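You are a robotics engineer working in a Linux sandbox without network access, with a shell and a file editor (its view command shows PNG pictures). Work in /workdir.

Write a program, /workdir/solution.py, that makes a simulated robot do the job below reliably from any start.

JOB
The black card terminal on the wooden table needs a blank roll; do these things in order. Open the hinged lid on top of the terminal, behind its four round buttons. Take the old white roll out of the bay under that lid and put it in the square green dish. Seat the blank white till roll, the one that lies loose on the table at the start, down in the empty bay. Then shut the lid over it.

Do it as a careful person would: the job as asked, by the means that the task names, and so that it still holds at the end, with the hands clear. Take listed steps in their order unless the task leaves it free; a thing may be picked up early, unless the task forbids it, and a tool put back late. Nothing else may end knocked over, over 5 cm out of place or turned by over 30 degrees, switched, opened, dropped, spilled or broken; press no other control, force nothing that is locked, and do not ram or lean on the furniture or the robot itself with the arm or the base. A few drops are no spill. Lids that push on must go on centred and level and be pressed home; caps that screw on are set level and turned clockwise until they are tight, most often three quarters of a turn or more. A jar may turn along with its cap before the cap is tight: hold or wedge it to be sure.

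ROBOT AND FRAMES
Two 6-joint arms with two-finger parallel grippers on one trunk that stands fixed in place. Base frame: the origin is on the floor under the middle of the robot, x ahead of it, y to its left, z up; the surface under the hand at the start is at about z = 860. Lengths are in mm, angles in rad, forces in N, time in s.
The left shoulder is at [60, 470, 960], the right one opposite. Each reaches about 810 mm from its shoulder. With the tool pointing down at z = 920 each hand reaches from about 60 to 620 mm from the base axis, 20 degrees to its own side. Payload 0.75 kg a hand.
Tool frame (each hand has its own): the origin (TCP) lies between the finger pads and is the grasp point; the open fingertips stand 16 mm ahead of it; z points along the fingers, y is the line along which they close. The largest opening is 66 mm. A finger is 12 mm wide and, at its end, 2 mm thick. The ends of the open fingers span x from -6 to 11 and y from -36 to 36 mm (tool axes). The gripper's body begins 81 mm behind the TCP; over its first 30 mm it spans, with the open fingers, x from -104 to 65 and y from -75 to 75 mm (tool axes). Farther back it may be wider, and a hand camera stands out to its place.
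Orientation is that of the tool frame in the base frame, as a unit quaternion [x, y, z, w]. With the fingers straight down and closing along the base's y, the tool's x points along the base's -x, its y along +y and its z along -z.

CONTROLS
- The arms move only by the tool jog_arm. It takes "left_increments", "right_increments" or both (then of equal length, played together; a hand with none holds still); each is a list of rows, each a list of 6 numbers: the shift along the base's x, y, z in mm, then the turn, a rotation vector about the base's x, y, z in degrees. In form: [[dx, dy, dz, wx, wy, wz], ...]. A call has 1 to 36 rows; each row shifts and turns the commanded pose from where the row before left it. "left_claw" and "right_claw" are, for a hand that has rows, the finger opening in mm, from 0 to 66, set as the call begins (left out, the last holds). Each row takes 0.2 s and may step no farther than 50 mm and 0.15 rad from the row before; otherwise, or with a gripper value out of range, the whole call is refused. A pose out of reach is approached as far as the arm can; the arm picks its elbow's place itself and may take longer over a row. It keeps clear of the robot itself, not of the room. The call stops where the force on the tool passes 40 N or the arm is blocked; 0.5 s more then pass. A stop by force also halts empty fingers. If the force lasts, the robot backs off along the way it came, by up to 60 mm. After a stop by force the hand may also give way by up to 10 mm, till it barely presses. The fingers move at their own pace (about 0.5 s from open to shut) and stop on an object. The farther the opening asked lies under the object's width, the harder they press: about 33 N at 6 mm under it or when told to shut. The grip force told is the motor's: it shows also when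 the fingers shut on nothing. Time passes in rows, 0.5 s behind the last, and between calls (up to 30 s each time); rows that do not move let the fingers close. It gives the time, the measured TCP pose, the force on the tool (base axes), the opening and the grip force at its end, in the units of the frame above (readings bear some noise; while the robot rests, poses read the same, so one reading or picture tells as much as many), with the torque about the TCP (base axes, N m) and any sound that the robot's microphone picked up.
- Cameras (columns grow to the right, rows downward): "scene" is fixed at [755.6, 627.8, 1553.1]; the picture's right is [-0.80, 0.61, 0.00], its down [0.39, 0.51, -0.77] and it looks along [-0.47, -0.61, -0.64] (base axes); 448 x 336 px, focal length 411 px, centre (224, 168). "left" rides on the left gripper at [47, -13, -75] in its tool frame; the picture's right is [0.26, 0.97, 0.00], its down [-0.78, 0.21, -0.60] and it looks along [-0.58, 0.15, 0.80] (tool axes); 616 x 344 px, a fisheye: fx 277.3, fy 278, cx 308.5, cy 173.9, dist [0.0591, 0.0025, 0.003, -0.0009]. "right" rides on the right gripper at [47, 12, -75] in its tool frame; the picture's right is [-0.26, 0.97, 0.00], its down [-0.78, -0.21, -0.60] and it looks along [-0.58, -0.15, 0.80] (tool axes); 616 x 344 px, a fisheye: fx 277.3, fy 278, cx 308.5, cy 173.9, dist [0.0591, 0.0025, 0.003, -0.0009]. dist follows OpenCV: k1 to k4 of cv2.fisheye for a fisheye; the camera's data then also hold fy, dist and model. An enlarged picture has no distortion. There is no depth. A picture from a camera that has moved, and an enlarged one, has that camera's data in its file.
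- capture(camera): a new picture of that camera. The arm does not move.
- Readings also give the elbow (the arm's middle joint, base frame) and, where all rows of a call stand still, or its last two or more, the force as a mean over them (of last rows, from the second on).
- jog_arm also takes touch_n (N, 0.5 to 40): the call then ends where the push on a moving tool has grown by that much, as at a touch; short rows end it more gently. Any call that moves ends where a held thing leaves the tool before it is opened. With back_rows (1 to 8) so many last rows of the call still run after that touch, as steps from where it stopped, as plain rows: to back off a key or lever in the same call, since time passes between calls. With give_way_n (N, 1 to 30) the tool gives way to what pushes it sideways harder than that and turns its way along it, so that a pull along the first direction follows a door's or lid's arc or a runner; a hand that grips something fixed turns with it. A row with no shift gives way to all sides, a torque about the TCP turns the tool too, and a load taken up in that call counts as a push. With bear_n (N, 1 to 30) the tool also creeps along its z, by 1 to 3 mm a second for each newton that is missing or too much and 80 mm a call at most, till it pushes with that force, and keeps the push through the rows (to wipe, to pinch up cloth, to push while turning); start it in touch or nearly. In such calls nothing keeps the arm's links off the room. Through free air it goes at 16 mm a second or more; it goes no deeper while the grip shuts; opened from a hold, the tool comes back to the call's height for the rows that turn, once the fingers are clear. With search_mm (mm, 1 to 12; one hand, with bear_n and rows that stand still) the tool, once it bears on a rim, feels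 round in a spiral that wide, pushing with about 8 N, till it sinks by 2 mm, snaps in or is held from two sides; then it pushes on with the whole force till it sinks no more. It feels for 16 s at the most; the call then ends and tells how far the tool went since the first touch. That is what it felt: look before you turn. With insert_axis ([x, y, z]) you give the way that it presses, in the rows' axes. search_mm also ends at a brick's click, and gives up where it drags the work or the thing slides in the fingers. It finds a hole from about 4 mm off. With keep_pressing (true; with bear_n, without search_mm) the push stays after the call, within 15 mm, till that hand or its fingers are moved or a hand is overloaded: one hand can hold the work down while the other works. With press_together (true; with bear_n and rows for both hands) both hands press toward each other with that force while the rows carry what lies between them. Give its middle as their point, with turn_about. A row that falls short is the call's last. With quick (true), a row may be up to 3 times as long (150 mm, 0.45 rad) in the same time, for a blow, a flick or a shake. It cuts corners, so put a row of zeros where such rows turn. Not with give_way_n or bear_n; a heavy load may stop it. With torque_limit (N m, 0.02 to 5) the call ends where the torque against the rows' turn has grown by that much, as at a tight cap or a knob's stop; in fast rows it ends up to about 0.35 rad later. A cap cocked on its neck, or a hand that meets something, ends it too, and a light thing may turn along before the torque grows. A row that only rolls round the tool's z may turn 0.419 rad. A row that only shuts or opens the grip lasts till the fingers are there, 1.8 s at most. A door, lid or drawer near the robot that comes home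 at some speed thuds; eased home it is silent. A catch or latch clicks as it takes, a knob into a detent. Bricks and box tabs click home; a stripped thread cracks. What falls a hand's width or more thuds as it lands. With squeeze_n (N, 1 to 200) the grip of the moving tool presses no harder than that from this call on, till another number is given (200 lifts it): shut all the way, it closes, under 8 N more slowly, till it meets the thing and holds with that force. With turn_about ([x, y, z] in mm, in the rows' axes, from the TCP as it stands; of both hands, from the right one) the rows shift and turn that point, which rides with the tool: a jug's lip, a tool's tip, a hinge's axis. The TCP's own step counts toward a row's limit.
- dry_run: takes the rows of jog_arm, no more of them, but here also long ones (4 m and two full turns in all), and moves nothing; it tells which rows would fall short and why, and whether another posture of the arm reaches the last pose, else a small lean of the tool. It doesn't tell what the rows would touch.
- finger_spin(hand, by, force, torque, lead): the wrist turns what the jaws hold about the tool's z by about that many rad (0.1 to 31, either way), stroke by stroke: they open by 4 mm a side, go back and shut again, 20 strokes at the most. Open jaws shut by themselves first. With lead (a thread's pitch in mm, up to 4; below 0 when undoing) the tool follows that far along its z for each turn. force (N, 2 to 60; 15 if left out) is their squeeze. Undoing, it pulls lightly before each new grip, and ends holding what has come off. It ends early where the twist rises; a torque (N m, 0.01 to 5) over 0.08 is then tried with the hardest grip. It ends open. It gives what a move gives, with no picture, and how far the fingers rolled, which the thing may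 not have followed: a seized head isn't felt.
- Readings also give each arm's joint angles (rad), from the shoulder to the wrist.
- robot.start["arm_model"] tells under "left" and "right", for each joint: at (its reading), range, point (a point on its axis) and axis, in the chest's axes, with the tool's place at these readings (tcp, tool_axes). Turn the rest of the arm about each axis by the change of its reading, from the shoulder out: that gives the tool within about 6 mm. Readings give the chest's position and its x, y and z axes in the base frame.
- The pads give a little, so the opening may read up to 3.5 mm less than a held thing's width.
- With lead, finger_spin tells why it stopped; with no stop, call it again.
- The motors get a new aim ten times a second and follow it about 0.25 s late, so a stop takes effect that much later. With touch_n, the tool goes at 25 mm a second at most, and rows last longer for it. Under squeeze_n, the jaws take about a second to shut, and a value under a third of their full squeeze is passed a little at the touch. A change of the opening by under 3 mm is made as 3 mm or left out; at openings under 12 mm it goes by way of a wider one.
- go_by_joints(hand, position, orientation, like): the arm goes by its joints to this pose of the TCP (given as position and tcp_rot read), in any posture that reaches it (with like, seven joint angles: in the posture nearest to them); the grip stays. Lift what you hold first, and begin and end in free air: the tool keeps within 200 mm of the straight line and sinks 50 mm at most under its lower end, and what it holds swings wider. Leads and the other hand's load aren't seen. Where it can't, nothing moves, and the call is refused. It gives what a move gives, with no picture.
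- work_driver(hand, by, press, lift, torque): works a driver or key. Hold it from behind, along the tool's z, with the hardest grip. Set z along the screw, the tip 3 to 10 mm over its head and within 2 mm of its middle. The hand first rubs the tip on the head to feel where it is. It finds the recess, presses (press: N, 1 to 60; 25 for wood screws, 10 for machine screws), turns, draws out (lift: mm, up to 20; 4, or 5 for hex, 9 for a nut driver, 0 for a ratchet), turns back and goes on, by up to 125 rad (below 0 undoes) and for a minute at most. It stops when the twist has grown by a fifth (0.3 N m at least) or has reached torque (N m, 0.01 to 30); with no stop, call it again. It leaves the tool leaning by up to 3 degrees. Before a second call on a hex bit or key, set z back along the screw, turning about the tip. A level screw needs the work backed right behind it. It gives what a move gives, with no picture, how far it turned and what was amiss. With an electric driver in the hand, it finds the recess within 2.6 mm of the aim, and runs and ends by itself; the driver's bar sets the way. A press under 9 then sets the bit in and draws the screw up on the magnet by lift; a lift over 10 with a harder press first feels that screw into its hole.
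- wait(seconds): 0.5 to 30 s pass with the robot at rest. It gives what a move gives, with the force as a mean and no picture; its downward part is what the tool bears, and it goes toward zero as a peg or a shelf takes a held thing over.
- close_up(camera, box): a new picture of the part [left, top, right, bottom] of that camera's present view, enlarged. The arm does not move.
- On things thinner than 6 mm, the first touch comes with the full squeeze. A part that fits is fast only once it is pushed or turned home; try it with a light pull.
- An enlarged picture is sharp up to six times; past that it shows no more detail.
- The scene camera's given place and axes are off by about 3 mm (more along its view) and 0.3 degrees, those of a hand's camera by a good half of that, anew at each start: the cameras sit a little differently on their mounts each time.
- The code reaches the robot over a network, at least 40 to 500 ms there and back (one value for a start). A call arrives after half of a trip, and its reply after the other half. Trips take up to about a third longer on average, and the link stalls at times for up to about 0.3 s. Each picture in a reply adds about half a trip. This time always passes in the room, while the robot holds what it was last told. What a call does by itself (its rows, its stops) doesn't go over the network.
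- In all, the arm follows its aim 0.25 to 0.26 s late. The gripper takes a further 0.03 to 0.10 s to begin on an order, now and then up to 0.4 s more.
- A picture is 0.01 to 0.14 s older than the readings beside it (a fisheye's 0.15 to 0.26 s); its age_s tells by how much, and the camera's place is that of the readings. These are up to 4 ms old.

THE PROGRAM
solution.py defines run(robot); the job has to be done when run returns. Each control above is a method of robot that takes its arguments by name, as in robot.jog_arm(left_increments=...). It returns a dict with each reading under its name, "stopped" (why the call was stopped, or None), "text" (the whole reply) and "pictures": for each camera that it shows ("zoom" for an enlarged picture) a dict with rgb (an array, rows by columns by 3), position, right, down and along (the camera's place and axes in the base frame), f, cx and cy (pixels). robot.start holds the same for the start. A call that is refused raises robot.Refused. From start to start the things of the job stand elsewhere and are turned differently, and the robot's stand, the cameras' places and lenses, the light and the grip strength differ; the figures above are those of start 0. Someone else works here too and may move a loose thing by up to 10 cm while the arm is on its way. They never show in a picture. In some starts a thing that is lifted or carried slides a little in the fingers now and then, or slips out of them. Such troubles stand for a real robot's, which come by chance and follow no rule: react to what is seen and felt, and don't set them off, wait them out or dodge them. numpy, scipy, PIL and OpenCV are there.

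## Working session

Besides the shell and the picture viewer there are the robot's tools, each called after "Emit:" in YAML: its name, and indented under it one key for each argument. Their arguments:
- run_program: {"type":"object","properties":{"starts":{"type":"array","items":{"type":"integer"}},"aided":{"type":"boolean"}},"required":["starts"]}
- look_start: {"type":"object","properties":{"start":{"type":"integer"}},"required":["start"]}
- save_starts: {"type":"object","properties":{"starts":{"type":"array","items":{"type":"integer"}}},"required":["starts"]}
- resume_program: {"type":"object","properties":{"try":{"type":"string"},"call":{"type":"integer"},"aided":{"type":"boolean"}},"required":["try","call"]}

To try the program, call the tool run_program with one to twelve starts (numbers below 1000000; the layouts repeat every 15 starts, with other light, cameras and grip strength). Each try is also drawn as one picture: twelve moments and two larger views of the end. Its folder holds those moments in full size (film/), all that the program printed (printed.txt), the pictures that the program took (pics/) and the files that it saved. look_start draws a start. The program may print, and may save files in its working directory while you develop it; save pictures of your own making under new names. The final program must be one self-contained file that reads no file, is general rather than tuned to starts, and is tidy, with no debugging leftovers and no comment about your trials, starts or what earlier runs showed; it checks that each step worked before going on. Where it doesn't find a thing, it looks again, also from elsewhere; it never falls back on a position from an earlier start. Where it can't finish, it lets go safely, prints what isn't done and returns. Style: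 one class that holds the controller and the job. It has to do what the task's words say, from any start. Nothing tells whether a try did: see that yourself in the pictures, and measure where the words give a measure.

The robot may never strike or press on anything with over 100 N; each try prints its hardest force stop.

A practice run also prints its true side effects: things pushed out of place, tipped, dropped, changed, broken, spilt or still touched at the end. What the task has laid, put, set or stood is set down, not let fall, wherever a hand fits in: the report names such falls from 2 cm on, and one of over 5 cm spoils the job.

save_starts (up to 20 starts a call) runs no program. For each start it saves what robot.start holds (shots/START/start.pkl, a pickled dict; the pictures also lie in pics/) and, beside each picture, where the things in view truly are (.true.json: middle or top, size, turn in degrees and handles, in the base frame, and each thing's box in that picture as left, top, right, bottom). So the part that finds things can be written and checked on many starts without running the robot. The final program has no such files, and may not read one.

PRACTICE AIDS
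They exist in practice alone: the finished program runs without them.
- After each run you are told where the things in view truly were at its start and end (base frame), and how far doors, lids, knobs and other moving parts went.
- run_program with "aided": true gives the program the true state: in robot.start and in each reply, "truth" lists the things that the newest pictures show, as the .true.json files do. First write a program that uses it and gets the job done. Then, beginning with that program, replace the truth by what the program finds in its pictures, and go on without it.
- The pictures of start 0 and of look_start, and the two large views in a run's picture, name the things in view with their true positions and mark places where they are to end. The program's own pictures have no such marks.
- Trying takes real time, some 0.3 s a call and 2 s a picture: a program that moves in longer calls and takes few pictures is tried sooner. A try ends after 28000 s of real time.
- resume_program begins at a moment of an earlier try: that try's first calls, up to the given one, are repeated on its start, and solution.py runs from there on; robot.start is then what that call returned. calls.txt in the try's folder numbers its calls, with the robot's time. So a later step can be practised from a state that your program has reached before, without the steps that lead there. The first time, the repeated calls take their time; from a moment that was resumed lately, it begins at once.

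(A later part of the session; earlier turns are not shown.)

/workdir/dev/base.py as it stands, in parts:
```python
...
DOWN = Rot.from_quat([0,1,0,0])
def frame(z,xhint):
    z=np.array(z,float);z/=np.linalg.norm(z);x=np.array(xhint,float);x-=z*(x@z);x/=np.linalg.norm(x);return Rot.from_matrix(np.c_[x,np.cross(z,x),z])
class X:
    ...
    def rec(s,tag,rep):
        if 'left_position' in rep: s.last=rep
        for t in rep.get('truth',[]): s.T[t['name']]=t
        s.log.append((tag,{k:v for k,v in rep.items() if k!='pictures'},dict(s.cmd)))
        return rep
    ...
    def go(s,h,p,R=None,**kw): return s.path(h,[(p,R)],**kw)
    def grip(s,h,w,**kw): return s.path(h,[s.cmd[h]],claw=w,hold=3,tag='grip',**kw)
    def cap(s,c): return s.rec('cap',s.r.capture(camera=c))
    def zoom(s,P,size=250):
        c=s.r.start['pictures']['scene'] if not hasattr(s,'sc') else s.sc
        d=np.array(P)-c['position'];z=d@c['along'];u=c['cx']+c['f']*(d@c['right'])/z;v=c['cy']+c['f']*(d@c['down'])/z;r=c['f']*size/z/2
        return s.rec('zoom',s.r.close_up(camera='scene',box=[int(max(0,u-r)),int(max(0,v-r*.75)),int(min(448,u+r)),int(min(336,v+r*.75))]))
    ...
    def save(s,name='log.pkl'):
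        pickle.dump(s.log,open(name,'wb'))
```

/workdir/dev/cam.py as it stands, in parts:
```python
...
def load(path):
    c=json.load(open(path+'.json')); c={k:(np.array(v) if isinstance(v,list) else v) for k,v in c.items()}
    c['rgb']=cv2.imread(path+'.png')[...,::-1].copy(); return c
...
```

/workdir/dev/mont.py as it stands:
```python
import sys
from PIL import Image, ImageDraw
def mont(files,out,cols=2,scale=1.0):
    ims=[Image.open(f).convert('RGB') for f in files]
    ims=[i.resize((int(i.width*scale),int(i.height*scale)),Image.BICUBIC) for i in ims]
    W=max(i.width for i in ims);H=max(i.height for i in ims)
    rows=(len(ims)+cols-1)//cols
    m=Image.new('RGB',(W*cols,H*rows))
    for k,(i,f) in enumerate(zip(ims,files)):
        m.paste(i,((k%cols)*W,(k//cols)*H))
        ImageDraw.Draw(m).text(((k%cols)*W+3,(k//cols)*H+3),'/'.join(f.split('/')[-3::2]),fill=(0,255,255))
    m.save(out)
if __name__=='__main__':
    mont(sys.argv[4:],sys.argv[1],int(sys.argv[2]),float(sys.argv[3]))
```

Emit:
run_program:
  starts: [0]
  aided: true

```text
start 0: the program ran to its end; ended at 40 s after 48 calls; force stops 0; side effects: none; picture: runs/004_start0/film.png
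truly, at the start (base frame, mm): card terminal lid middle [494.0, 76.0, 962.0], turned to -0.0 degrees (shut 0.0, open 100.0); foam dish middle [478.0, 286.0, 877.0], turned 92.0 degrees; till roll middle [342.0, -251.0, 880.0], turned 180.0 degrees; card terminal cancel button middle [345.0, 100.0, 921.0], slid to -0.0 (shut 0.0, open 6.0); card terminal enter button middle [345.0, 50.0, 921.0], slid to -0.0 (shut 0.0, open 6.0); card terminal hundred button middle [405.0, 100.0, 921.0], slid to -0.0 (shut 0.0, open 6.0); card terminal fifty button middle [405.0, 50.0, 921.0], slid to -0.0 (shut 0.0, open 6.0); card terminal middle [425.0, 20.0, 915.0], turned -90.0 degrees; card terminal cord middle [546.0, -160.0, 898.0]; card terminal plug middle [530.0, -220.0, 881.0], turned 90.0 degrees
truly, at the end (base frame, mm): card terminal lid middle [545.0, 76.0, 1020.0], turned to 86.3 degrees (shut 0.0, open 100.0); till roll middle [497.0, 75.0, 918.0], turned 0.0 degrees; foam dish middle [478.0, 286.0, 877.0], turned 92.0 degrees; till roll middle [342.0, -251.0, 880.0], turned 180.0 degrees; card terminal roll bay top [498.0, 75.0, 898.0], turned -90.0 degrees; card terminal cancel button middle [346.0, 100.0, 921.0], slid to -0.0 (shut 0.0, open 6.0); card terminal hundred button middle [406.0, 100.0, 921.0], slid to -0.0 (shut 0.0, open 6.0); card terminal enter button middle [346.0, 50.0, 921.0], slid to -0.0 (shut 0.0, open 6.0); card terminal fifty button middle [406.0, 50.0, 921.0], slid to -0.0 (shut 0.0, open 6.0); marigold head middle [399.0, 450.0, 874.0], turned 90.0 degrees; card terminal middle [425.0, 20.0, 915.0], turned -90.0 degrees; microfibre cloth middle [439.0, -479.0, 863.0], its own corners [[613.0, -639.0, 863.0], [598.0, -317.0, 863.0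], [276.0, -325.0, 861.0], [290.0, -648.0, 863.0]], 100% lying open; marigold head middle [380.0, 540.0, 874.0], turned 140.0 degrees; card terminal plug middle [530.0, -220.0, 881.0], turned 90.0 degrees; card terminal cord middle [546.0, -160.0, 898.0]; garland table tissue drawer middle [494.0, 301.0, 734.0], slid to 0.0 (shut 0.0, open 330.0)
truly, parts that move: card terminal lid turns from 0 (shut) to 100 (open) degrees: -0 at the start, -0 to 86.3 on the way, 86.3 at the end; card terminal cancel button slides from 0 (shut) to 6 (open) mm: -0 at the start, -0 to -0 on the way, -0 at the end; card terminal enter button slides from 0 (shut) to 6 (open) mm: -0 at the start, -0 to -0 on the way, -0 at the end; card terminal hundred button slides from 0 (shut) to 6 (open) mm: -0 at the start, -0 to -0 on the way, -0 at the end; card terminal fifty button slides from 0 (shut) to 6 (open) mm: -0 at the start, -0 to -0 on the way, -0 at the end; garland table tissue drawer slides from 0 (shut) to 330 (open) mm: 0 at the start, 0 to 0 on the way, 0 at the end
: [[346.0, 100.0, 925.0]], 'moves': 'slides', 'axis': [0.0, 0.0, -1.0], 'now': -0.0, 'shut_open': [0.0, 6.0]}, 'card terminal enter button': {'name': 'card terminal enter button', 'centre': [346.0, 50.0, 921.0], 'handles': [[346.0, 50.0, 925.0]], 'moves': 'slides', 'axis': [0.0, 0.0, -1.0], 'now': -0.0, 'shut_open': [0.0, 6.0]}, 'card terminal hundred button': {'name': 'card terminal hundred button', 'centre': [406.0, 100.0, 921.0], 'handles': [[406.0, 100.0, 925.0]], 'moves': 'slides', 'axis': [0.0, 0.0, -1.0], 'now': -0.0, 'shut_open': [0.0, 6.0]}, 'card terminal fifty button': {'name': 'card terminal fifty button', 'centre': [406.0, 50.0, 921.0], 'handles': [[406.0, 50.0, 925.0]], 'moves': 'slides', 'axis': [0.0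, 0.0, -1.0], 'now': -0.0, 'shut_open': [0.0, 6.0]}, 'card terminal': {'name': 'card terminal', 'centre': [425.0, 20.0, 915.0], 'size': [270.0, 280.0, 110.0], 'yaw': -90.0, 'tilt': 0, 'foot_top_z': [860.0, 970.0]}, 'card terminal cord': {'name': 'card terminal cord', 'centre': [546.0, -160.0, 898.0], 'corners': [[505.0, -98.0, 880.0], [567.0, -221.0, 894.0], [598.0, -212.0, 901.0], [505.0, -98.0, 880.0]], 'top_z': 930.0}, 'card terminal plug': {'name': 'card terminal plug', 'centre': [530.0, -220.0, 881.0], 'size': [36.0, 40.0, 43.0], 'yaw': 90.0, 'tilt': 0, 'foot_top_z': [860.0, 903.0]}, 'microfibre cloth': {'name': 'microfibre cloth', 'centre': [439.0, -479.0, 863.0], 'corners': [[276.0, -325.0, 861.0], [290.0, -648.0, 863.0], [613.0, -639.0, 863.0], [598.0, -317.0, 863.0]], 'top_z': 865.0, 'own_corners': [[613.0, -639.0, 863.0], [598.0, -317.0, 863.0], [276.0, -325.0, 861.0], [290.0, -648.0, 863.0]], 'lies_open': 1.0}, 'marigold head': {'name': 'marigold head', 'centre': [380.0, 540.0, 874.0], 'size': [52.0, 52.0, 28.0], 'yaw': 140.0, 'tilt': 0, 'foot_top_z': [860.0, 888.0]}, 'chrysanthemum head': {'name': 'chrysanthemum head', 'centre': [668.0, 205.0, 879.0], 'size': [54.0, 54.0, 30.0], 'yaw': -156.0, 'tilt': 0, 'foot_top_z': [864.0, 894.0]}, 'garland table tissue drawer': {'name': 'garland table tissue drawer', 'centre': [494.0, 301.0, 734.0], 'handles': [[290.0, 301.0, 754.0]], 'moves': 'slides', 'axis': [-1.0, 0.0, 0.0], 'now': 0.0, 'shut_open': [0.0, 330.0]}, 'cane basket': {'name': 'cane basket', 'centre': [730.0, 170.0, 889.0], 'size': [298.0, 283.0, 57.0], 'yaw': 90.0, 'tilt': 0, 'foot_top_z': [860.0, 917.0]}, 'card terminal roll bay': {'name': 'card terminal roll bay', 'top': [498.0, 75.0, 898.0], 'size': [80.0, 80.0], 'yaw': -90.0}}
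```

```bash
cd /workdir; cut -c1-260 runs/004_start0/printed.txt; P=runs/004_start0/pics; ls $P/*.png | tr '\n' ' '; python3 - <<'EOF'
import pickle
L=pickle.load(open('/workdir/runs/004_start0/log.pkl','rb'))
for t in L[-1][1]['truth']:
    if 'roll' in t['name']: print(t)
EOF
python3 dev/mont.py m.png 3 1 $(ls $P/*_left.png | tail -5) $(ls $P/*zoom.png | tail -2)
```

```text
park right aim [ 280. -350. 1156.] err [3.9 1.4 3.2] rot [0.3 0.3 0. ] F [8.8, 5.0, 6.6] w 65.9 0.1 q [0.49, -0.29, 0.0, 1.54, 0.01, 1.89, 0.49] t 2.4 None []
via left aim [ 350.  200. 1120.] err [ 1.6 -0.5 -6.2] rot [ 1.4  0.5 -0.2] F [15.5, -11.9, 9.8] w 65.9 0.1 q [0.64, 0.03, 0.0, 1.38, 0.22, 1.58, 1.42] t 4.3 None []
pre left aim [ 467.  212. 1046.] err [-1.   2.   3.9] rot [ 1.6 -0.5  0.6] F [3.1, -1.5, 5.6] w 65.9 0.1 q [0.15, 0.28, 0.0, 1.76, 1.44, 1.33, 1.12] t 7.3 None []
pre2 left aim [467. 162. 994.] err [0.6 6.  5.4] rot [ 1.3 -0.   1. ] F [3.2, 0.2, 4.7] w 45.1 0.0 q [0.26, 0.4, 0.0, 1.78, 1.54, 1.22, 1.0] t 8.6 None []
at left aim [467. 122. 986.] err [-4.   5.8  0.8] rot [1.3 0.6 0.8] F [-14.4, 6.5, 2.4] w 45.1 0.0 q [0.35, 0.45, 0.0, 1.75, 1.6, 1.15, 0.99] t 10.3 None []
grip left aim [467. 122. 986.] err [-3.3  4.9  0. ] rot [1.3 0.5 0.6] F [-16.8, 8.1, 1.7] w 11.5 33.1 q [0.35, 0.45, 0.0, 1.74, 1.6, 1.15, 0.99] t 12.2 None []
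   LID -0.0
arc5 left aim [469.2 122.  993.2] err [-4.3  4.7 -3.2] rot [1.8 0.2 0.9] F [-18.6, 9.1, 1.0] w 11.5 32.7 q [0.35, 0.45, 0.0, 1.72, 1.57, 1.16, 1.1] t 13.3 None []
   LID 2.9
arc10 left aim [ 472.1  122.  1000.1] err [-4.3  4.6 -3.5] rot [1.9 0.2 0.7] F [-19.6, 9.3, 0.2] w 11.5 33.1 q [0.35, 0.46, 0.0, 1.68, 1.54, 1.18, 1.23] t 14.4 None []
   LID 7.5
arc20 left aim [ 479.5  122.  1013.1] err [-2.8  4.3 -2.4] rot [1.8 0.8 0.5] F [-21.2, 9.0, 0.6] w 11.5 33.0 q [0.34, 0.48, 0.0, 1.59, 1.5, 1.23, 1.48] t 15.6 None []
   LID 18.0
arc35 left aim [ 494.6  122.  1029.6] err [-1.9  3.9 -2.7] rot [1.7 0.6 0.4] F [-21.7, 7.6, -0.3] w 11.5 33.4 q [0.32, 0.54, 0.0, 1.46, 1.48, 1.31, 1.81] t 17.1 None []
   LID 32.6
arc50 left aim [ 513.5  122.  1041.7] err [-2.7  3.3 -3.1] rot [ 2.  -0.1 -0.1] F [-21.0, 6.9, -0.8] w 11.5 33.0 q [0.3, 0.61, 0.0, 1.3, 1.47, 1.38, 2.14] t 18.5 None []
   LID 46.4
grip left aim [ 513.5  122.  1041.7] err [-2.3  3.3 -2.9] rot [ 2.   0.2 -0.1] F [-0.8, -1.1, 0.9] w 21.8 0.1 q [0.3, 0.61, 0.0, 1.3, 1.47, 1.38, 2.14] t 20.6 None []
   LID 46.5
grip left aim [ 513.5  122.  1041.7] err [-2.3  3.4 -2.9] rot [ 2.   0.2 -0.1] F [3.3, -0.1, 0.9] w 11.5 33.5 q [0.3, 0.61, 0.0, 1.3, 1.47, 1.38, 2.14] t 24.3 None []
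arc65 left aim [ 534.9  122.  1048.5] err [-2.8  2.5 -2.8] rot [ 2.1  0.4 -0.4] F [-24.1, 6.7, 0.0] w 11.5 33.0 q [0.29, 0.71, 0.0, 1.12, 1.48, 1.44, 2.47] t 25.7 None []
   LID 60.7
arc80 left aim [ 557.3  122.  1049.6] err [-2.3  2.  -2.2] rot [ 2.   0.4 -0.7] F [-28.7, 7.5, -1.1] w 11.5 33.1 q [0.27, 0.83, 0.0, 0.92, 1.52, 1.49, 2.8] t 27.1 None []
   LID 75.5
arc90 left aim [ 572.  122. 1047.] err [-1.9  1.6 -1.8] rot [ 1.7  0.2 -0.8] F [-30.2, 8.0, 0.2] w 11.5 32.9 q [0.27, 0.92, 0.0, 0.79, 1.55, 1.51, 3.01] t 28.3 None []
   LID 85.2
arc100 left aim [ 586.1  122.  1041.9] err [-14.4   1.7   3. ] rot [ 1.2 -7.3 -0.7] F [-26.7, 7.7, 1.7] w 11.5 33.4 q [0.27, 0.93, 0.0, 0.79, 1.57, 1.51, 3.04] t 29.4 None ['left hand out of reach, approached as far as the arm can: row 2 (row 2: joint 6 at its
   LID 86.3
grip left aim [ 586.1  122.  1041.9] err [-14.4   1.6   3. ] rot [ 1.2 -7.2 -0.7] F [6.6, -2.2, 0.7] w 29.4 0.0 q [0.27, 0.93, 0.0, 0.78, 1.57, 1.51, 3.05] t 31.9 None []
out left aim [ 586.1  172.  1051.9] err [ -7.   -0.5 -22.3] rot [ 1.6 -4.  -0.5] F [33.5, -7.2, -4.2] w 29.4 0.0 q [0.18, 0.93, 0.0, 0.85, 1.56, 1.59, 3.04] t 32.9 None []
   LID 86.3
look left aim [ 430.  230. 1100.] err [-6.1  3.3 -5.7] rot [ 0.9 -4.5 -2.2] F [17.7, -2.1, 4.6] w 65.6 0.1 q [0.2, 0.04, 0.0, 1.68, 0.96, 1.3, 1.48] t 36.5 None []
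look left aim [ 450.  140. 1060.] err [-14.2   7.5   1.1] rot [ 2.2 -3.4 -4.9] F [-13.1, 10.0, -6.0] w 65.6 0.1 q [0.64, 0.14, 0.0, 1.48, 0.21, 1.03, 1.98] t 38.1 None []
away left aim [ 330.  250. 1120.] err [-5.1 -0.2  0.5] rot [ 2.6 -2.8 -5.6] F [10.5, -8.0, 7.5] w 65.6 0.0 q [0.68, -0.3, 0.0, 1.74, 0.02, 1.3, 2.1] t 40.1 None []
   LID 86.3
{'card terminal lid': {'name': 'card terminal lid', 'centre': [545.0, 76.0, 1020.0], 'handles': [[579.0, 76.0, 1049.0]], 'moves': 'turns', 'axis': [0.0, 1.0, 0.0], 'pivot': [550.0, 20.0, 964.0], 'now': 86.3, 'shut_open': [0.0, 100.0]}, 'foam dish': {'name': 'f
runs/004_start0/pics/000_left.png runs/004_start0/pics/000_right.png runs/004_start0/pics/000_scene.png runs/004_start0/pics/005_left.png runs/004_start0/pics/006_zoom.png runs/004_start0/pics/008_left.png runs/004_start0/pics/009_zoom.png runs/004_start0/pics/011_left.png runs/004_start0/pics/012_zoom.png runs/004_start0/pics/014_left.png runs/004_start0/pics/015_zoom.png runs/004_start0/pics/018_zoom.png runs/004_start0/pics/020_zoom.png runs/004_start0/pics/022_zoom.png runs/004_start0/pics/024_zoom.png runs/004_start0/pics/027_zoom.png runs/004_start0/pics/028_left.png runs/004_start0/pics/031_zoom.png runs/004_start0/pics/035_zoom.png runs/004_start0/pics/037_zoom.png runs/004_start0/pics/039_zoom.png runs/004_start0/pics/042_zoom.png runs/004_start0/pics/043_left.png runs/004_start0/pics/046_zoom.png runs/004_start0/pics/049_left.png runs/004_start0/pics/051_left.png runs/004_start0/pics/052_zoom.png runs/004_start0/pics/054_zoom.png {'name': 'till roll', 'centre': [497.0, 75.0, 918.0], 'size': [50.0, 50.0, 40.0], 'yaw': 0.0, 'tilt': 0, 'foot_top_z': [898.0, 938.0]}
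{'name': 'till roll', 'centre': [342.0, -251.0, 880.0], 'size': [50.0, 50.0, 40.0], 'yaw': 180.0, 'tilt': 0, 'foot_top_z': [860.0, 900.0]}
{'name': 'card terminal roll bay', 'top': [498.0, 75.0, 898.0], 'size': [80.0, 80.0], 'yaw': -90.0}
```

View /workdir/m.png

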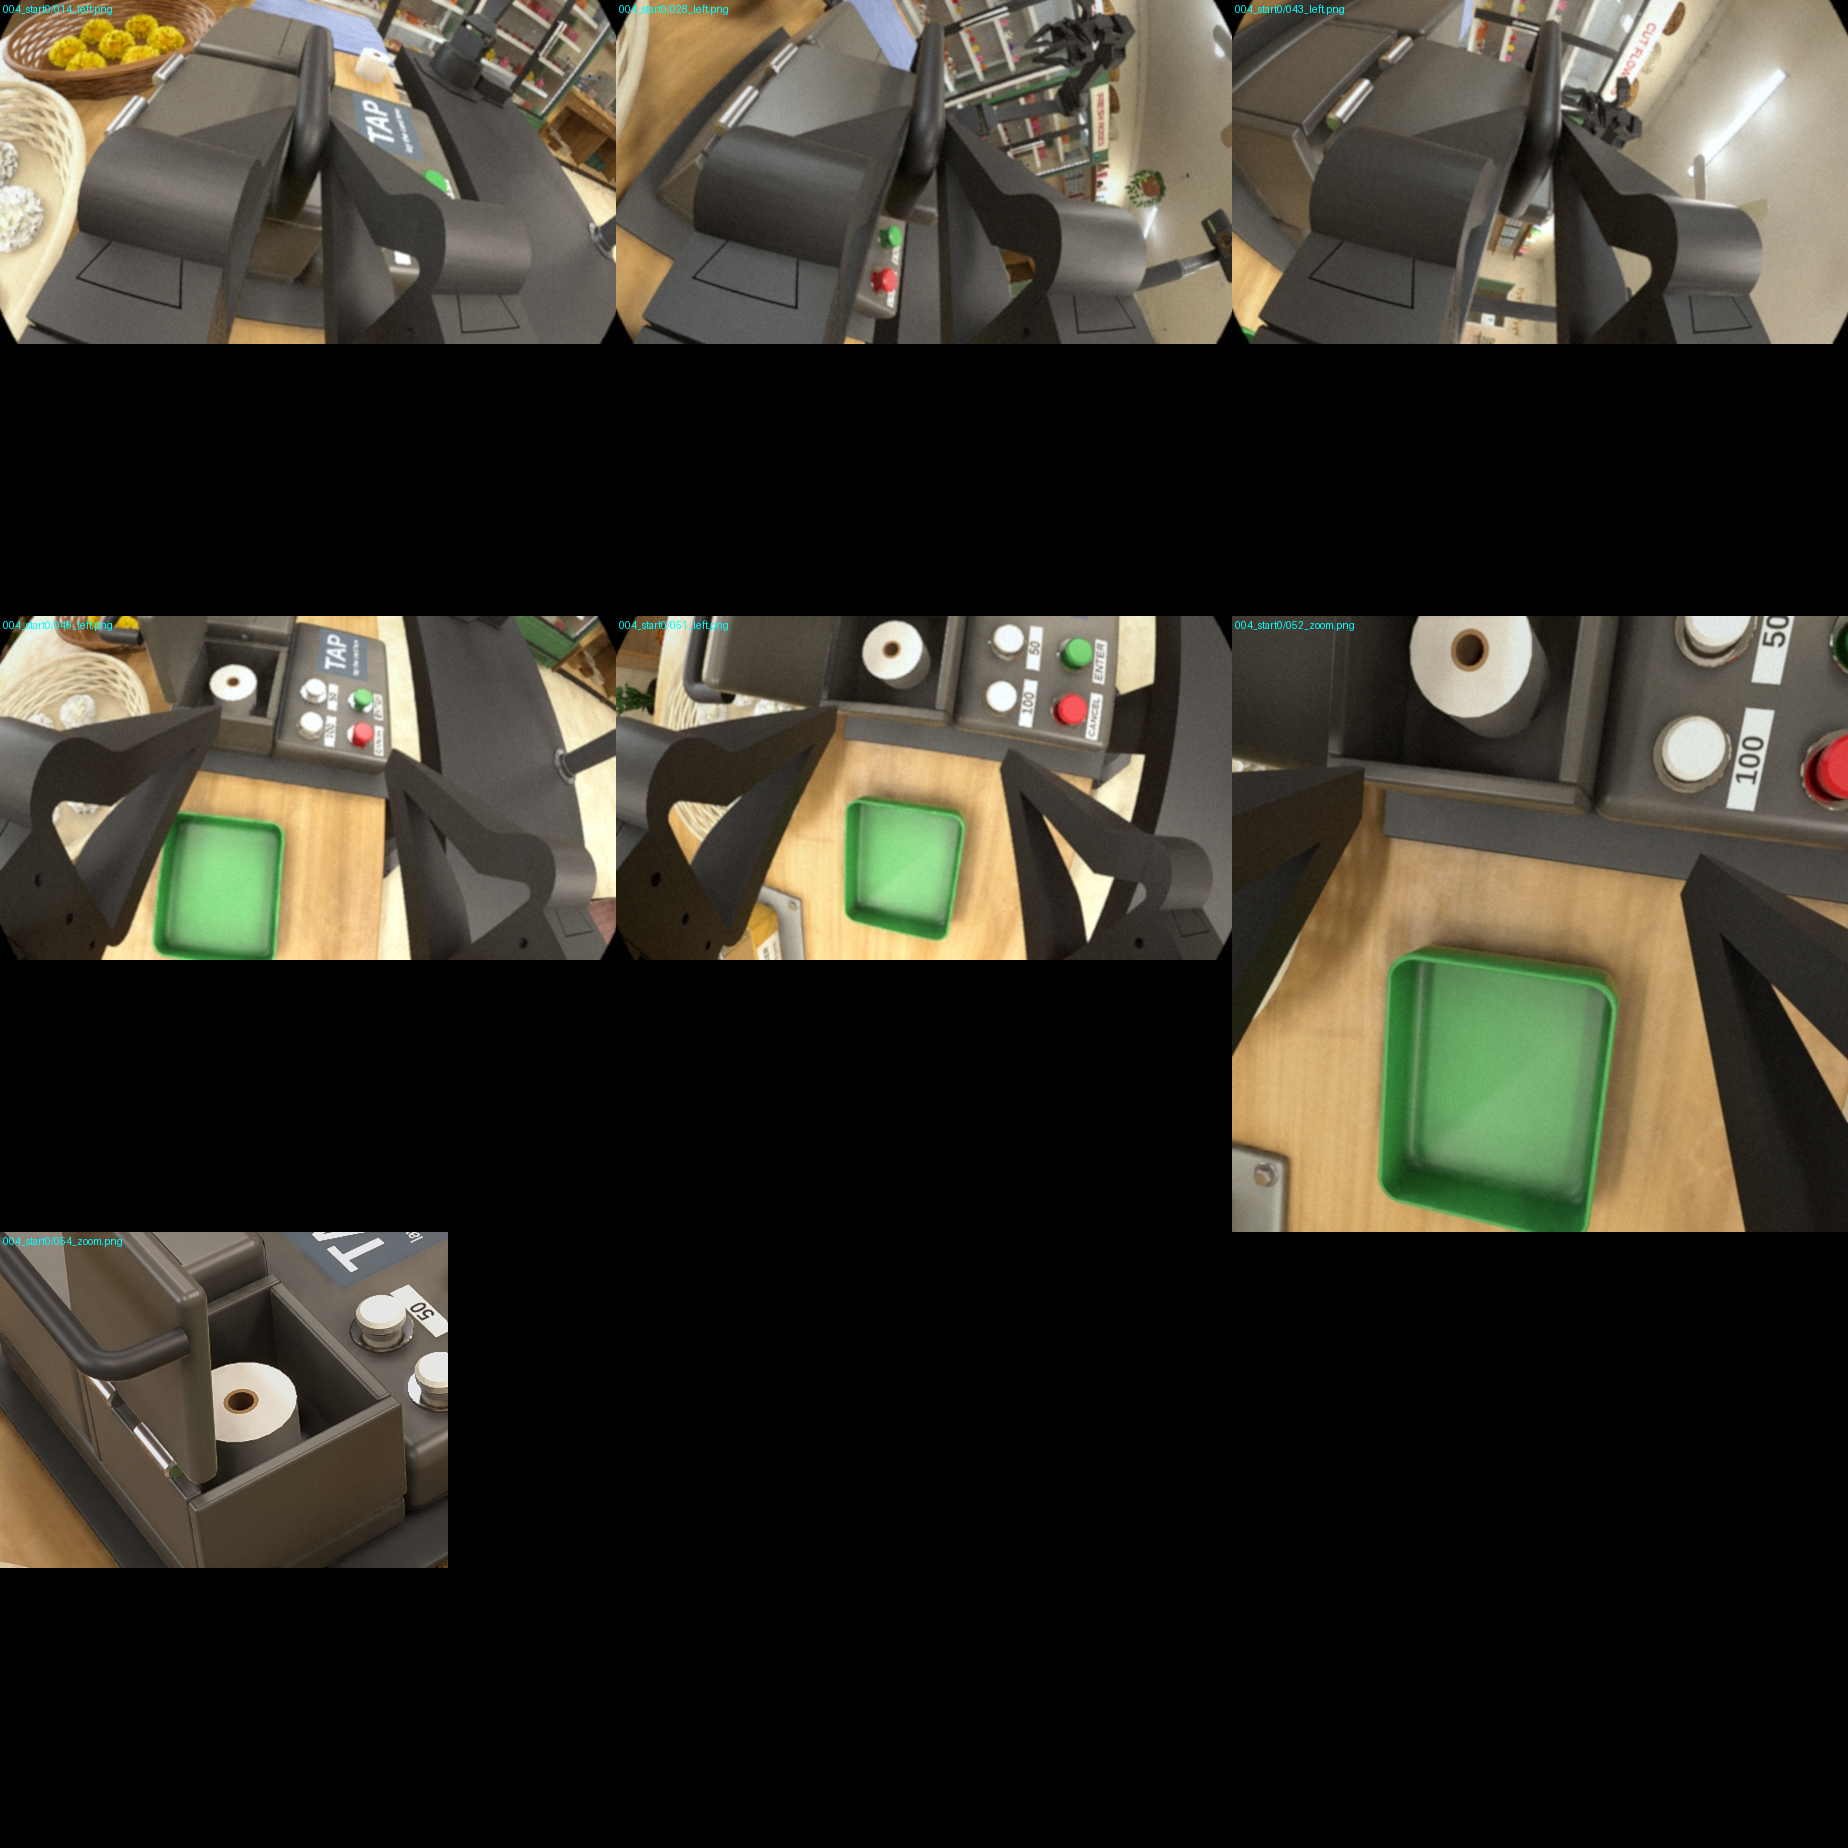

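```bash
cd /workdir; cat > dev/e3.py <<'EOF'
def run(robot):
    x=X(robot)
    x.go('right',[280,-350,1156],DOWN,tag='park')
    c=robot.start['pictures']['scene']['position']
    P=np.array([480,340,1090.]); v=(P-c)/np.linalg.norm(P-c)
    z=np.array([0.3,-0.6,-0.2]); z=np.array([0,0,-1.]); z-=v*(z@v); z/=np.linalg.norm(z)
    z=np.cross(v,[0,0,1]); z/=np.linalg.norm(z)
    if z[0]<0: z=-z
    R=frame(z,-v)
    x.go('left',[380,300,1150],frame([0.5,-0.4,-0.7],[0,0,1]),tag='via')
    x.go('left',P,R,tag='face',hold=2)
    x.zoom(P-R.apply([0,0,50]),260); x.zoom(P-R.apply([0,0,20]),150)
    x.grip('left',50); x.zoom(P-R.apply([0,0,20]),150)
    x.grip('left',66)
    R2=R*Rot.from_euler('z',90,degrees=True)
    x.go('left',P,R2,tag='side',hold=2)
    x.zoom(P-R.apply([0,0,50]),300); x.zoom(P-R.apply([0,0,20]),150)
    R0=frame([0.35,-0.35,-1],[-1,1,0])
    P0=np.array([470,120,1060.])
    x.go('left',[400,250,1120],R0,tag='via')
    x.go('left',P0,R0,tag='p0')
    rng=np.random.default_rng(0)
    for k in range(24):
        d=rng.normal(size=3)*(15 if k<8 else 3)
        if k>=16: d=np.zeros(3); d[(k//2)%3]=4*(1 if k%2 else -1)
        x.go('left',P0+d,R0,tag='m%d'%k)
        if k%4==0:
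            rep=x.rec('w',robot.wait(seconds=1.0)); print('   wait',np.array(rep['left_position'])-P0-d,rep['left_force'])
    x.grip('left',30);x.grip('left',66)
    x.save()
EOF
cat dev/base.py dev/e3.py > solution.py
```

```text
(no output)
```

Emit:
run_program:
  starts: [0]

```text
start 0: the program ran to its end; ended at 56 s after 45 calls; force stops 0; side effects: none; picture: runs/005_start0/film.png
truly, at the start (base frame, mm): card terminal lid middle [494.0, 76.0, 962.0], turned to -0.0 degrees (shut 0.0, open 100.0); foam dish middle [478.0, 286.0, 877.0], turned 92.0 degrees; till roll middle [342.0, -251.0, 880.0], turned 180.0 degrees; card terminal cancel button middle [345.0, 100.0, 921.0], slid to -0.0 (shut 0.0, open 6.0); card terminal enter button middle [345.0, 50.0, 921.0], slid to -0.0 (shut 0.0, open 6.0); card terminal hundred button middle [405.0, 100.0, 921.0], slid to -0.0 (shut 0.0, open 6.0); card terminal fifty button middle [405.0, 50.0, 921.0], slid to -0.0 (shut 0.0, open 6.0); card terminal middle [425.0, 20.0, 915.0], turned -90.0 degrees; card terminal cord middle [546.0, -160.0, 898.0]; card terminal plug middle [530.0, -220.0, 881.0], turned 90.0 degrees
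truly, at the end (base frame, mm): card terminal lid middle [494.0, 76.0, 962.0], turned to -0.0 degrees (shut 0.0, open 100.0); foam dish middle [478.0, 286.0, 877.0], turned 92.0 degrees; till roll middle [342.0, -251.0, 880.0], turned 180.0 degrees; card terminal hundred button middle [405.0, 100.0, 921.0], slid to -0.0 (shut 0.0, open 6.0); card terminal fifty button middle [405.0, 50.0, 921.0], slid to -0.0 (shut 0.0, open 6.0); card terminal cancel button middle [345.0, 100.0, 921.0], slid to -0.0 (shut 0.0, open 6.0); card terminal middle [425.0, 20.0, 915.0], turned -90.0 degrees; card terminal enter button middle [345.0, 50.0, 921.0], slid to -0.0 (shut 0.0, open 6.0); chrysanthemum head middle [668.0, 135.0, 879.0], turned -16.0 degrees; chrysanthemum head middle [668.0, 205.0, 879.0], turned -156.0 degrees; cane basket middle [730.0, 170.0, 889.0], turned 90.0 degrees; chrysanthemum head middle [730.0, 97.0, 879.0], turned -162.0 degrees; chrysanthemum head middle [729.0, 170.0, 879.0], turned 84.0 degrees; card terminal cord middle [546.0, -160.0, 898.0]; chrysanthemum head middle [730.0, 243.0, 879.0], turned 12.0 degrees; marigold head middle [668.0, -104.0, 879.0], turned -113.0 degrees
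truly, parts that move: card terminal lid turns from 0 (shut) to 100 (open) degrees: -0 at the start, -0 to -0 on the way, -0 at the end; card terminal cancel button slides from 0 (shut) to 6 (open) mm: -0 at the start, -0 to -0 on the way, -0 at the end; card terminal enter button slides from 0 (shut) to 6 (open) mm: -0 at the start, -0 to -0 on the way, -0 at the end; card terminal hundred button slides from 0 (shut) to 6 (open) mm: -0 at the start, -0 to -0 on the way, -0 at the end; card terminal fifty button slides from 0 (shut) to 6 (open) mm: -0 at the start, -0 to -0 on the way, -0 at the end; garland table tissue drawer slides from 0 (shut) to 330 (open) mm: 0 at the start, 0 to 0 on the way, 0 at the end
ft aim [ 468.   119.6 1062.4] err [  1.5   1.1 -17.4] rot [ 0.7  2.4 -0.2] F [5.0, -2.6, -4.5] w 65.9 0.0 q [0.68, 0.35, 0.0, 1.21, 0.07, 1.17, -0.12] t 39.6 None []
   wait [  1.2   1.  -17.1] [5.9, -3.7, -3.4]
m13 left aim [ 474.5  116.2 1064.5] err [-2.6  2.2 -4.9] rot [-0.1  1.4 -0.3] F [-14.9, 12.8, -9.8] w 65.9 0.1 q [0.68, 0.34, 0.0, 1.17, 0.07, 1.19, -0.12] t 42.1 None []
m14 left aim [ 474.   122.3 1060.8] err [-0.2 -0.8 -5.7] rot [ 0.1  1.6 -0.4] F [10.2, -9.9, 7.3] w 65.9 0.1 q [0.68, 0.34, 0.0, 1.18, 0.07, 1.18, -0.13] t 42.9 None []
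m15 left aim [ 469.1  124.4 1065.9] err [  3.2  -1.7 -15.1] rot [ 0.6  2.1 -0.4] F [17.7, -14.6, 4.8] w 65.9 0.0 q [0.68, 0.34, 0.0, 1.19, 0.07, 1.18, -0.13] t 43.6 None []
m16 left aim [ 470.  120. 1056.] err [  1.9   1.4 -11.2] rot [ 0.4  2.  -0.3] F [15.3, -11.1, 6.5] w 65.9 0.0 q [0.68, 0.34, 0.0, 1.21, 0.07, 1.16, -0.12] t 44.4 None []
   wait [  1.7   1.3 -11.5] [14.0, -9.8, 6.1]
m17 left aim [ 470.  120. 1064.] err [  0.9   1.9 -14.5] rot [ 0.5  2.2 -0.4] F [-6.4, 5.6, -9.5] w 65.9 0.1 q [0.68, 0.34, 0.0, 1.2, 0.07, 1.18, -0.12] t 46.7 None []
m18 left aim [ 466.  120. 1060.] err [  3.3   0.5 -13.1] rot [ 0.5  2.3 -0.3] F [17.1, -13.4, 6.6] w 65.9 0.0 q [0.68, 0.34, 0.0, 1.21, 0.07, 1.18, -0.12] t 47.5 None []
m19 left aim [ 474.  120. 1060.] err [-2.2  0.5 -8. ] rot [ 0.3  1.8 -0.3] F [-12.0, 8.1, -8.8] w 65.9 0.1 q [0.68, 0.34, 0.0, 1.19, 0.07, 1.18, -0.12] t 48.2 None []
m20 left aim [ 470.  116. 1060.] err [ 0.6  2.5 -7. ] rot [ 0.1  1.8 -0.3] F [-4.1, 3.9, -4.4] w 65.9 0.1 q [0.68, 0.34, 0.0, 1.19, 0.07, 1.18, -0.12] t 49.0 None []
   wait [ 0.6  2.3 -6.7] [-3.9, 4.4, -2.9]
m21 left aim [ 470.  124. 1060.] err [  0.5  -1.5 -14.5] rot [ 0.7  2.4 -0.5] F [16.9, -14.1, 6.9] w 65.9 0.0 q [0.68, 0.34, 0.0, 1.21, 0.07, 1.17, -0.12] t 51.3 None []
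m22 left aim [ 470.  120. 1056.] err [  1.7   1.6 -10.6] rot [ 0.3  2.1 -0.3] F [14.6, -10.9, 6.8] w 65.9 0.1 q [0.68, 0.34, 0.0, 1.22, 0.07, 1.16, -0.12] t 52.1 None []
m23 left aim [ 470.  120. 1064.] err [  0.8   1.8 -14.6] rot [ 0.4  2.3 -0.3] F [-6.2, 6.3, -9.2] w 65.9 0.0 q [0.68, 0.34, 0.0, 1.2, 0.07, 1.18, -0.12] t 52.8 None []
grip left aim [ 470.  120. 1064.] err [  0.8   1.7 -13.7] rot [ 0.5  2.1 -0.3] F [-0.2, 1.4, -3.0] w 30.1 0.0 q [0.68, 0.34, 0.0, 1.2, 0.07, 1.18, -0.12] t 54.4 None []
grip left aim [ 470.  120. 1064.] err [  1.1   1.7 -13.2] rot [ 0.4  2.  -0.3] F [2.9, -1.7, 0.1] w 65.9 0.1 q [0.68, 0.34, 0.0, 1.2, 0.07, 1.18, -0.12] t 56.0 None []
```

```bash
cd /workdir; cut -c1-230 runs/005_start0/printed.txt | head -30; P=runs/005_start0/pics; ls $P/*.png | tr '\n' ' '; python3 dev/mont.py m.png 3 1.4 $P/*zoom.png
```

```text
park right aim [ 280. -350. 1156.] err [3.8 1.4 3.1] rot [0.3 0.3 0. ] F [8.8, 5.0, 6.7] w 65.9 0.1 q [0.49, -0.29, 0.0, 1.54, 0.01, 1.89, 0.49] t 2.4 None []
via left aim [ 380.  300. 1150.] err [ 0.5 -0.9 -1.3] rot [1.7 1.6 0.3] F [12.4, -5.9, 9.2] w 65.9 0.1 q [0.4, -0.39, 0.0, 1.83, 0.2, 1.03, 2.82] t 7.1 None []
face left aim [ 480.  340. 1090.] err [-1.3  0.8  6.8] rot [1.  1.2 0.3] F [2.1, -1.7, 7.5] w 65.9 0.0 q [-0.03, -0.12, 0.0, 2.27, 2.04, 0.92, 1.56] t 9.9 None []
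grip left aim [ 480.  340. 1090.] err [-1.2  0.5  5.7] rot [1.3 1.1 0.1] F [-0.9, -2.3, 5.2] w 49.9 0.0 q [-0.03, -0.12, 0.0, 2.27, 2.04, 0.92, 1.55] t 11.6 None []
grip left aim [ 480.  340. 1090.] err [-1.1  0.5  5.9] rot [1.2 1.1 0.1] F [-2.0, -0.1, 1.4] w 65.9 0.1 q [-0.03, -0.12, 0.0, 2.27, 2.04, 0.92, 1.55] t 14.1 None []
side left aim [ 480.  340. 1090.] err [-1.6  2.2  6.5] rot [-0.4  0.1  1.1] F [2.1, 1.1, 4.9] w 65.9 0.0 q [-0.03, -0.12, 0.0, 2.29, 2.1, 0.94, -0.06] t 17.8 None []
via left aim [ 400.  250. 1120.] err [-0.2  1.4 -5.9] rot [-0.6  2.1  0.1] F [-4.5, 3.4, -9.0] w 65.9 0.0 q [0.5, -0.12, 0.0, 1.59, 0.16, 1.26, -0.3] t 22.7 None []
p0 left aim [ 470.  120. 1060.] err [-3.1  5.8 -1. ] rot [-0.2  1.5 -0.3] F [-14.9, 13.0, -7.4] w 65.9 0.0 q [0.68, 0.31, 0.0, 1.22, 0.07, 1.18, -0.12] t 24.5 None []
m0 left aim [ 471.9  118.  1069.6] err [-1.8  3.8 -1.7] rot [-0.5  1.1 -0.4] F [-16.0, 14.7, -10.8] w 65.9 0.1 q [0.68, 0.33, 0.0, 1.17, 0.07, 1.2, -0.12] t 25.2 None []
   wait [-1.6  3.4 -1.2] [-15.5, 13.5, -9.1]
m1 left aim [ 471.6  112.  1065.4] err [-2.6  4.7 -1.5] rot [-0.2  1.5 -0.4] F [-15.5, 14.6, -7.7] w 65.9 0.0 q [0.69, 0.34, 0.0, 1.16, 0.07, 1.2, -0.11] t 27.6 None []
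m2 left aim [ 489.6  134.2 1049.4] err [-1.6  1.2  4.5] rot [-0.6  0.8 -0.5] F [3.0, -2.4, 7.5] w 65.9 0.1 q [0.63, 0.34, 0.0, 1.2, 0.09, 1.16, -0.18] t 28.5 None []
m3 left aim [ 451.   110.7 1060.6] err [  1.9   0.  -17.1] rot [ 0.7  2.5 -0.4] F [19.2, -16.2, 6.9] w 65.9 0.1 q [0.72, 0.32, 0.0, 1.25, 0.05, 1.16, -0.08] t 29.5 None []
m4 left aim [ 435.1  116.7 1041.3] err [  2.4  -0.2 -15.3] rot [ 0.8  2.5 -0.2] F [16.6, -14.2, 4.4] w 65.9 0.1 q [0.74, 0.27, 0.0, 1.38, 0.04, 1.07, -0.06] t 30.2 None []
   wait [  1.7   0.3 -15.6] [16.1, -12.6, 5.0]
m5 left aim [ 459.   111.8 1055.3] err [-5.2  2.3 -1.8] rot [-0.2  1.  -0.3] F [-15.1, 12.4, -8.0] w 65.9 0.1 q [0.72, 0.3, 0.0, 1.26, 0.05, 1.14, -0.08] t 32.5 None []
m6 left aim [ 476.2  135.6 1058.1] err [-3.4  2.5 -4.7] rot [-0.1  1.3 -0.4] F [-13.4, 9.7, -7.9] w 65.9 0.1 q [0.65, 0.3, 0.0, 1.26, 0.08, 1.15, -0.16] t 33.3 None []
m7 left aim [ 490.5  110.  1065.3] err [-0.8  5.1 -3.3] rot [-0.3  1.2 -0.2] F [-17.6, 15.3, -9.9] w 65.9 0.1 q [0.66, 0.41, 0.0, 1.07, 0.08, 1.23, -0.13] t 34.3 None []
m8 left aim [ 472.7  120.3 1057.8] err [  2.7  -0.1 -19.5] rot [ 0.8  2.6 -0.3] F [19.8, -14.3, 6.2] w 65.9 0.0 q [0.68, 0.37, 0.0, 1.2, 0.07, 1.17, -0.13] t 35.0 None []
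   wait [  1.5   0.3 -19.6] [19.3, -13.4, 6.1]
m9 left aim [ 467.2  118.6 1060.7] err [  3.   -0.2 -17.1] rot [ 0.5  2.3 -0.3] F [18.9, -14.3, 4.0] w 65.9 0.0 q [0.69, 0.35, 0.0, 1.21, 0.07, 1.16, -0.12] t 37.3 None []
m10 left aim [ 467.   119.4 1059.5] err [  1.7   0.  -17.3] rot [ 0.7  2.5 -0.2] F [20.4, -14.7, 6.0] w 65.9 0.1 q [0.69, 0.35, 0.0, 1.22, 0.07, 1.17, -0.12] t 38.1 None []
m11 left aim [ 471.6  120.6 1061.1] err [ -1.9   0.5 -17.1] rot [ 0.9  2.5 -0.4] F [-6.0, 3.0, -9.5] w 65.9 0.2 q [0.68, 0.35, 0.0, 1.21, 0.07, 1.17, -0.12] t 38.9 None []
m12 left aim [ 468.   119.6 1062.4] err [  1.5   1.1 -17.4] rot [ 0.7  2.4 -0.2] F [5.0, -2.6, -4.5] w 65.9 0.0 q [0.68, 0.35, 0.0, 1.21, 0.07, 1.17, -0.12] t 39.6 None []
   wait [  1.2   1.  -17.1] [5.9, -3.7, -3.4]
m13 left aim [ 474.5  116.2 1064.5] err [-2.6  2.2 -4.9] rot [-0.1  1.4 -0.3] F [-14.9, 12.8, -9.8] w 65.9 0.1 q [0.68, 0.34, 0.0, 1.17, 0.07, 1.19, -0.12] t 42.1 None []
m14 left aim [ 474.   122.3 1060.8] err [-0.2 -0.8 -5.7] rot [ 0.1  1.6 -0.4] F [10.2, -9.9, 7.3] w 65.9 0.1 q [0.68, 0.34, 0.0, 1.18, 0.07, 1.18, -0.13] t 42.9 None []
m15 left aim [ 469.1  124.4 1065.9] err [  3.2  -1.7 -15.1] rot [ 0.6  2.1 -0.4] F [17.7, -14.6, 4.8] w 65.9 0.0 q [0.68, 0.34, 0.0, 1.19, 0.07, 1.18, -0.13] t 43.6 None []
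m16 left aim [ 470.  120. 1056.] err [  1.9   1.4 -11.2] rot [ 0.4  2.  -0.3] F [15.3, -11.1, 6.5] w 65.9 0.0 q [0.68, 0.34, 0.0, 1.21, 0.07, 1.16, -0.12] t 44.4 None []
   wait [  1.7   1.3 -11.5] [14.0, -9.8, 6.1]
runs/005_start0/pics/000_left.png runs/005_start0/pics/000_right.png runs/005_start0/pics/000_scene.png runs/005_start0/pics/005_zoom.png runs/005_start0/pics/006_zoom.png runs/005_start0/pics/008_zoom.png runs/005_start0/pics/012_zoom.png runs/005_start0/pics/013_zoom.png 
```

View /workdir/m.png

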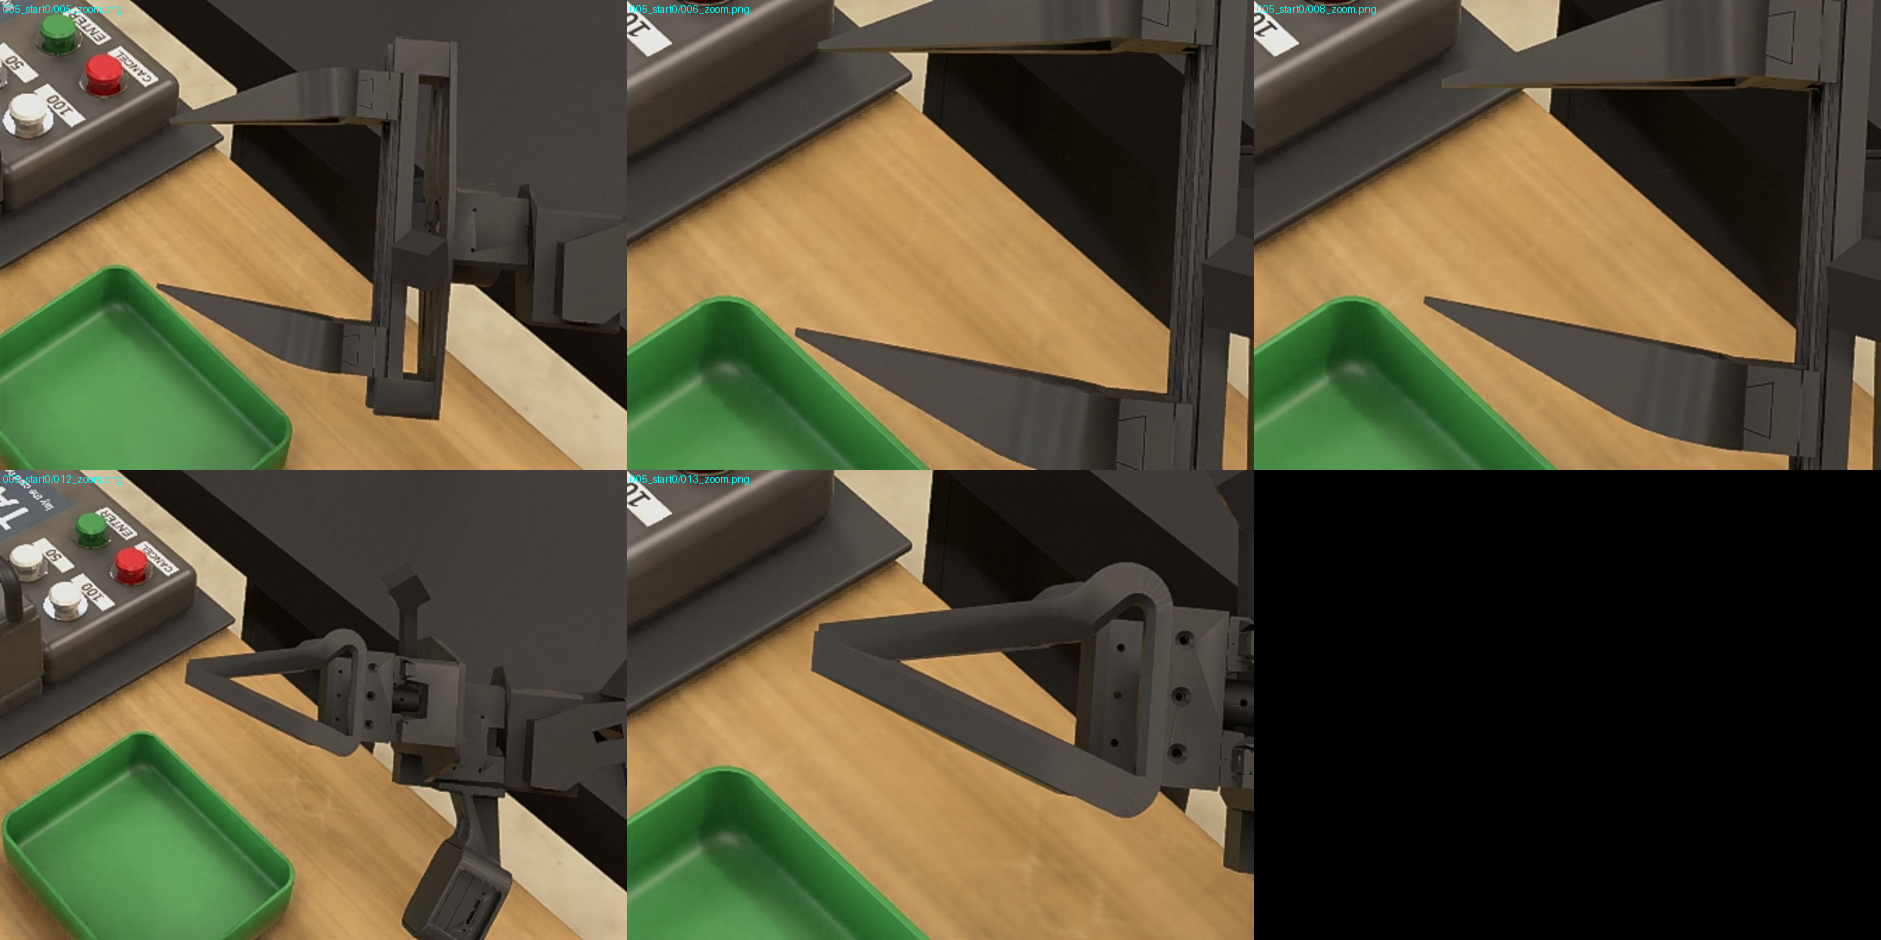

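```bash
cd /workdir; tail -4 runs/004_start0/calls.txt; cat > dev/e4.py <<'EOF'
def run(robot):
    x=X(robot)
    rep=x.cap('scene'); x.sc=rep['pictures']['scene']
    x.zoom([490,75,940],150); x.zoom([440,40,920],320)
    def hz(P,size):
        c=x.cap('left')['pictures']['left']
        M=np.array([c['right'],c['down'],c['along']]);Q=M@(np.array(P)-c['position']);r=np.hypot(Q[0],Q[1]);th=np.arctan2(r,Q[2])
        u=c['cx']+c['f']*th*Q[0]/r;v=c['cy']+c['f']*th*Q[1]/r;h=c['f']*size/2/np.linalg.norm(Q)
        x.rec('zoom',robot.close_up(camera='left',box=[int(max(0,u-h)),int(max(0,v-h)),int(min(616,u+h)),int(min(344,v+h))]))
    x.go('left',[400,150,1080],frame([0.4,-0.4,-1],[1,-1,0]),tag='a',hold=2)
    hz([400,60,920],220)
    x.go('left',[480,70,1050],frame([0.4,-0.4,-1],[1,-1,0]),tag='b',hold=2)
    hz([490,75,940],170)
    x.go('left',[400,40,1050],frame([0.3,-0.5,-1],[0.3,-1,0]),tag='c',hold=2)
    hz([380,20,910],220)
    x.go('left',[490,60,1010],frame([0.3,-0.5,-1],[0.3,-1,0]),tag='d',hold=2)
    hz([490,75,940],170)
    x.go('left',[450,90,1040],frame([0.3,-0.3,-1],[-1,-0.3,0]),tag='e',hold=2)
    hz([500,75,940],170)
    x.go('left',[350,30,1040],frame([0.3,-0.3,-1],[-1,-0.3,0]),tag='f',hold=2)
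    hz([385,20,910],250)
    x.save()
EOF
cat dev/base.py dev/e4.py > solution.py
```

```text
45 38.2 s capture
46 38.3 s close_up
47 40.1 s jog_arm
48 40.1 s close_up
```

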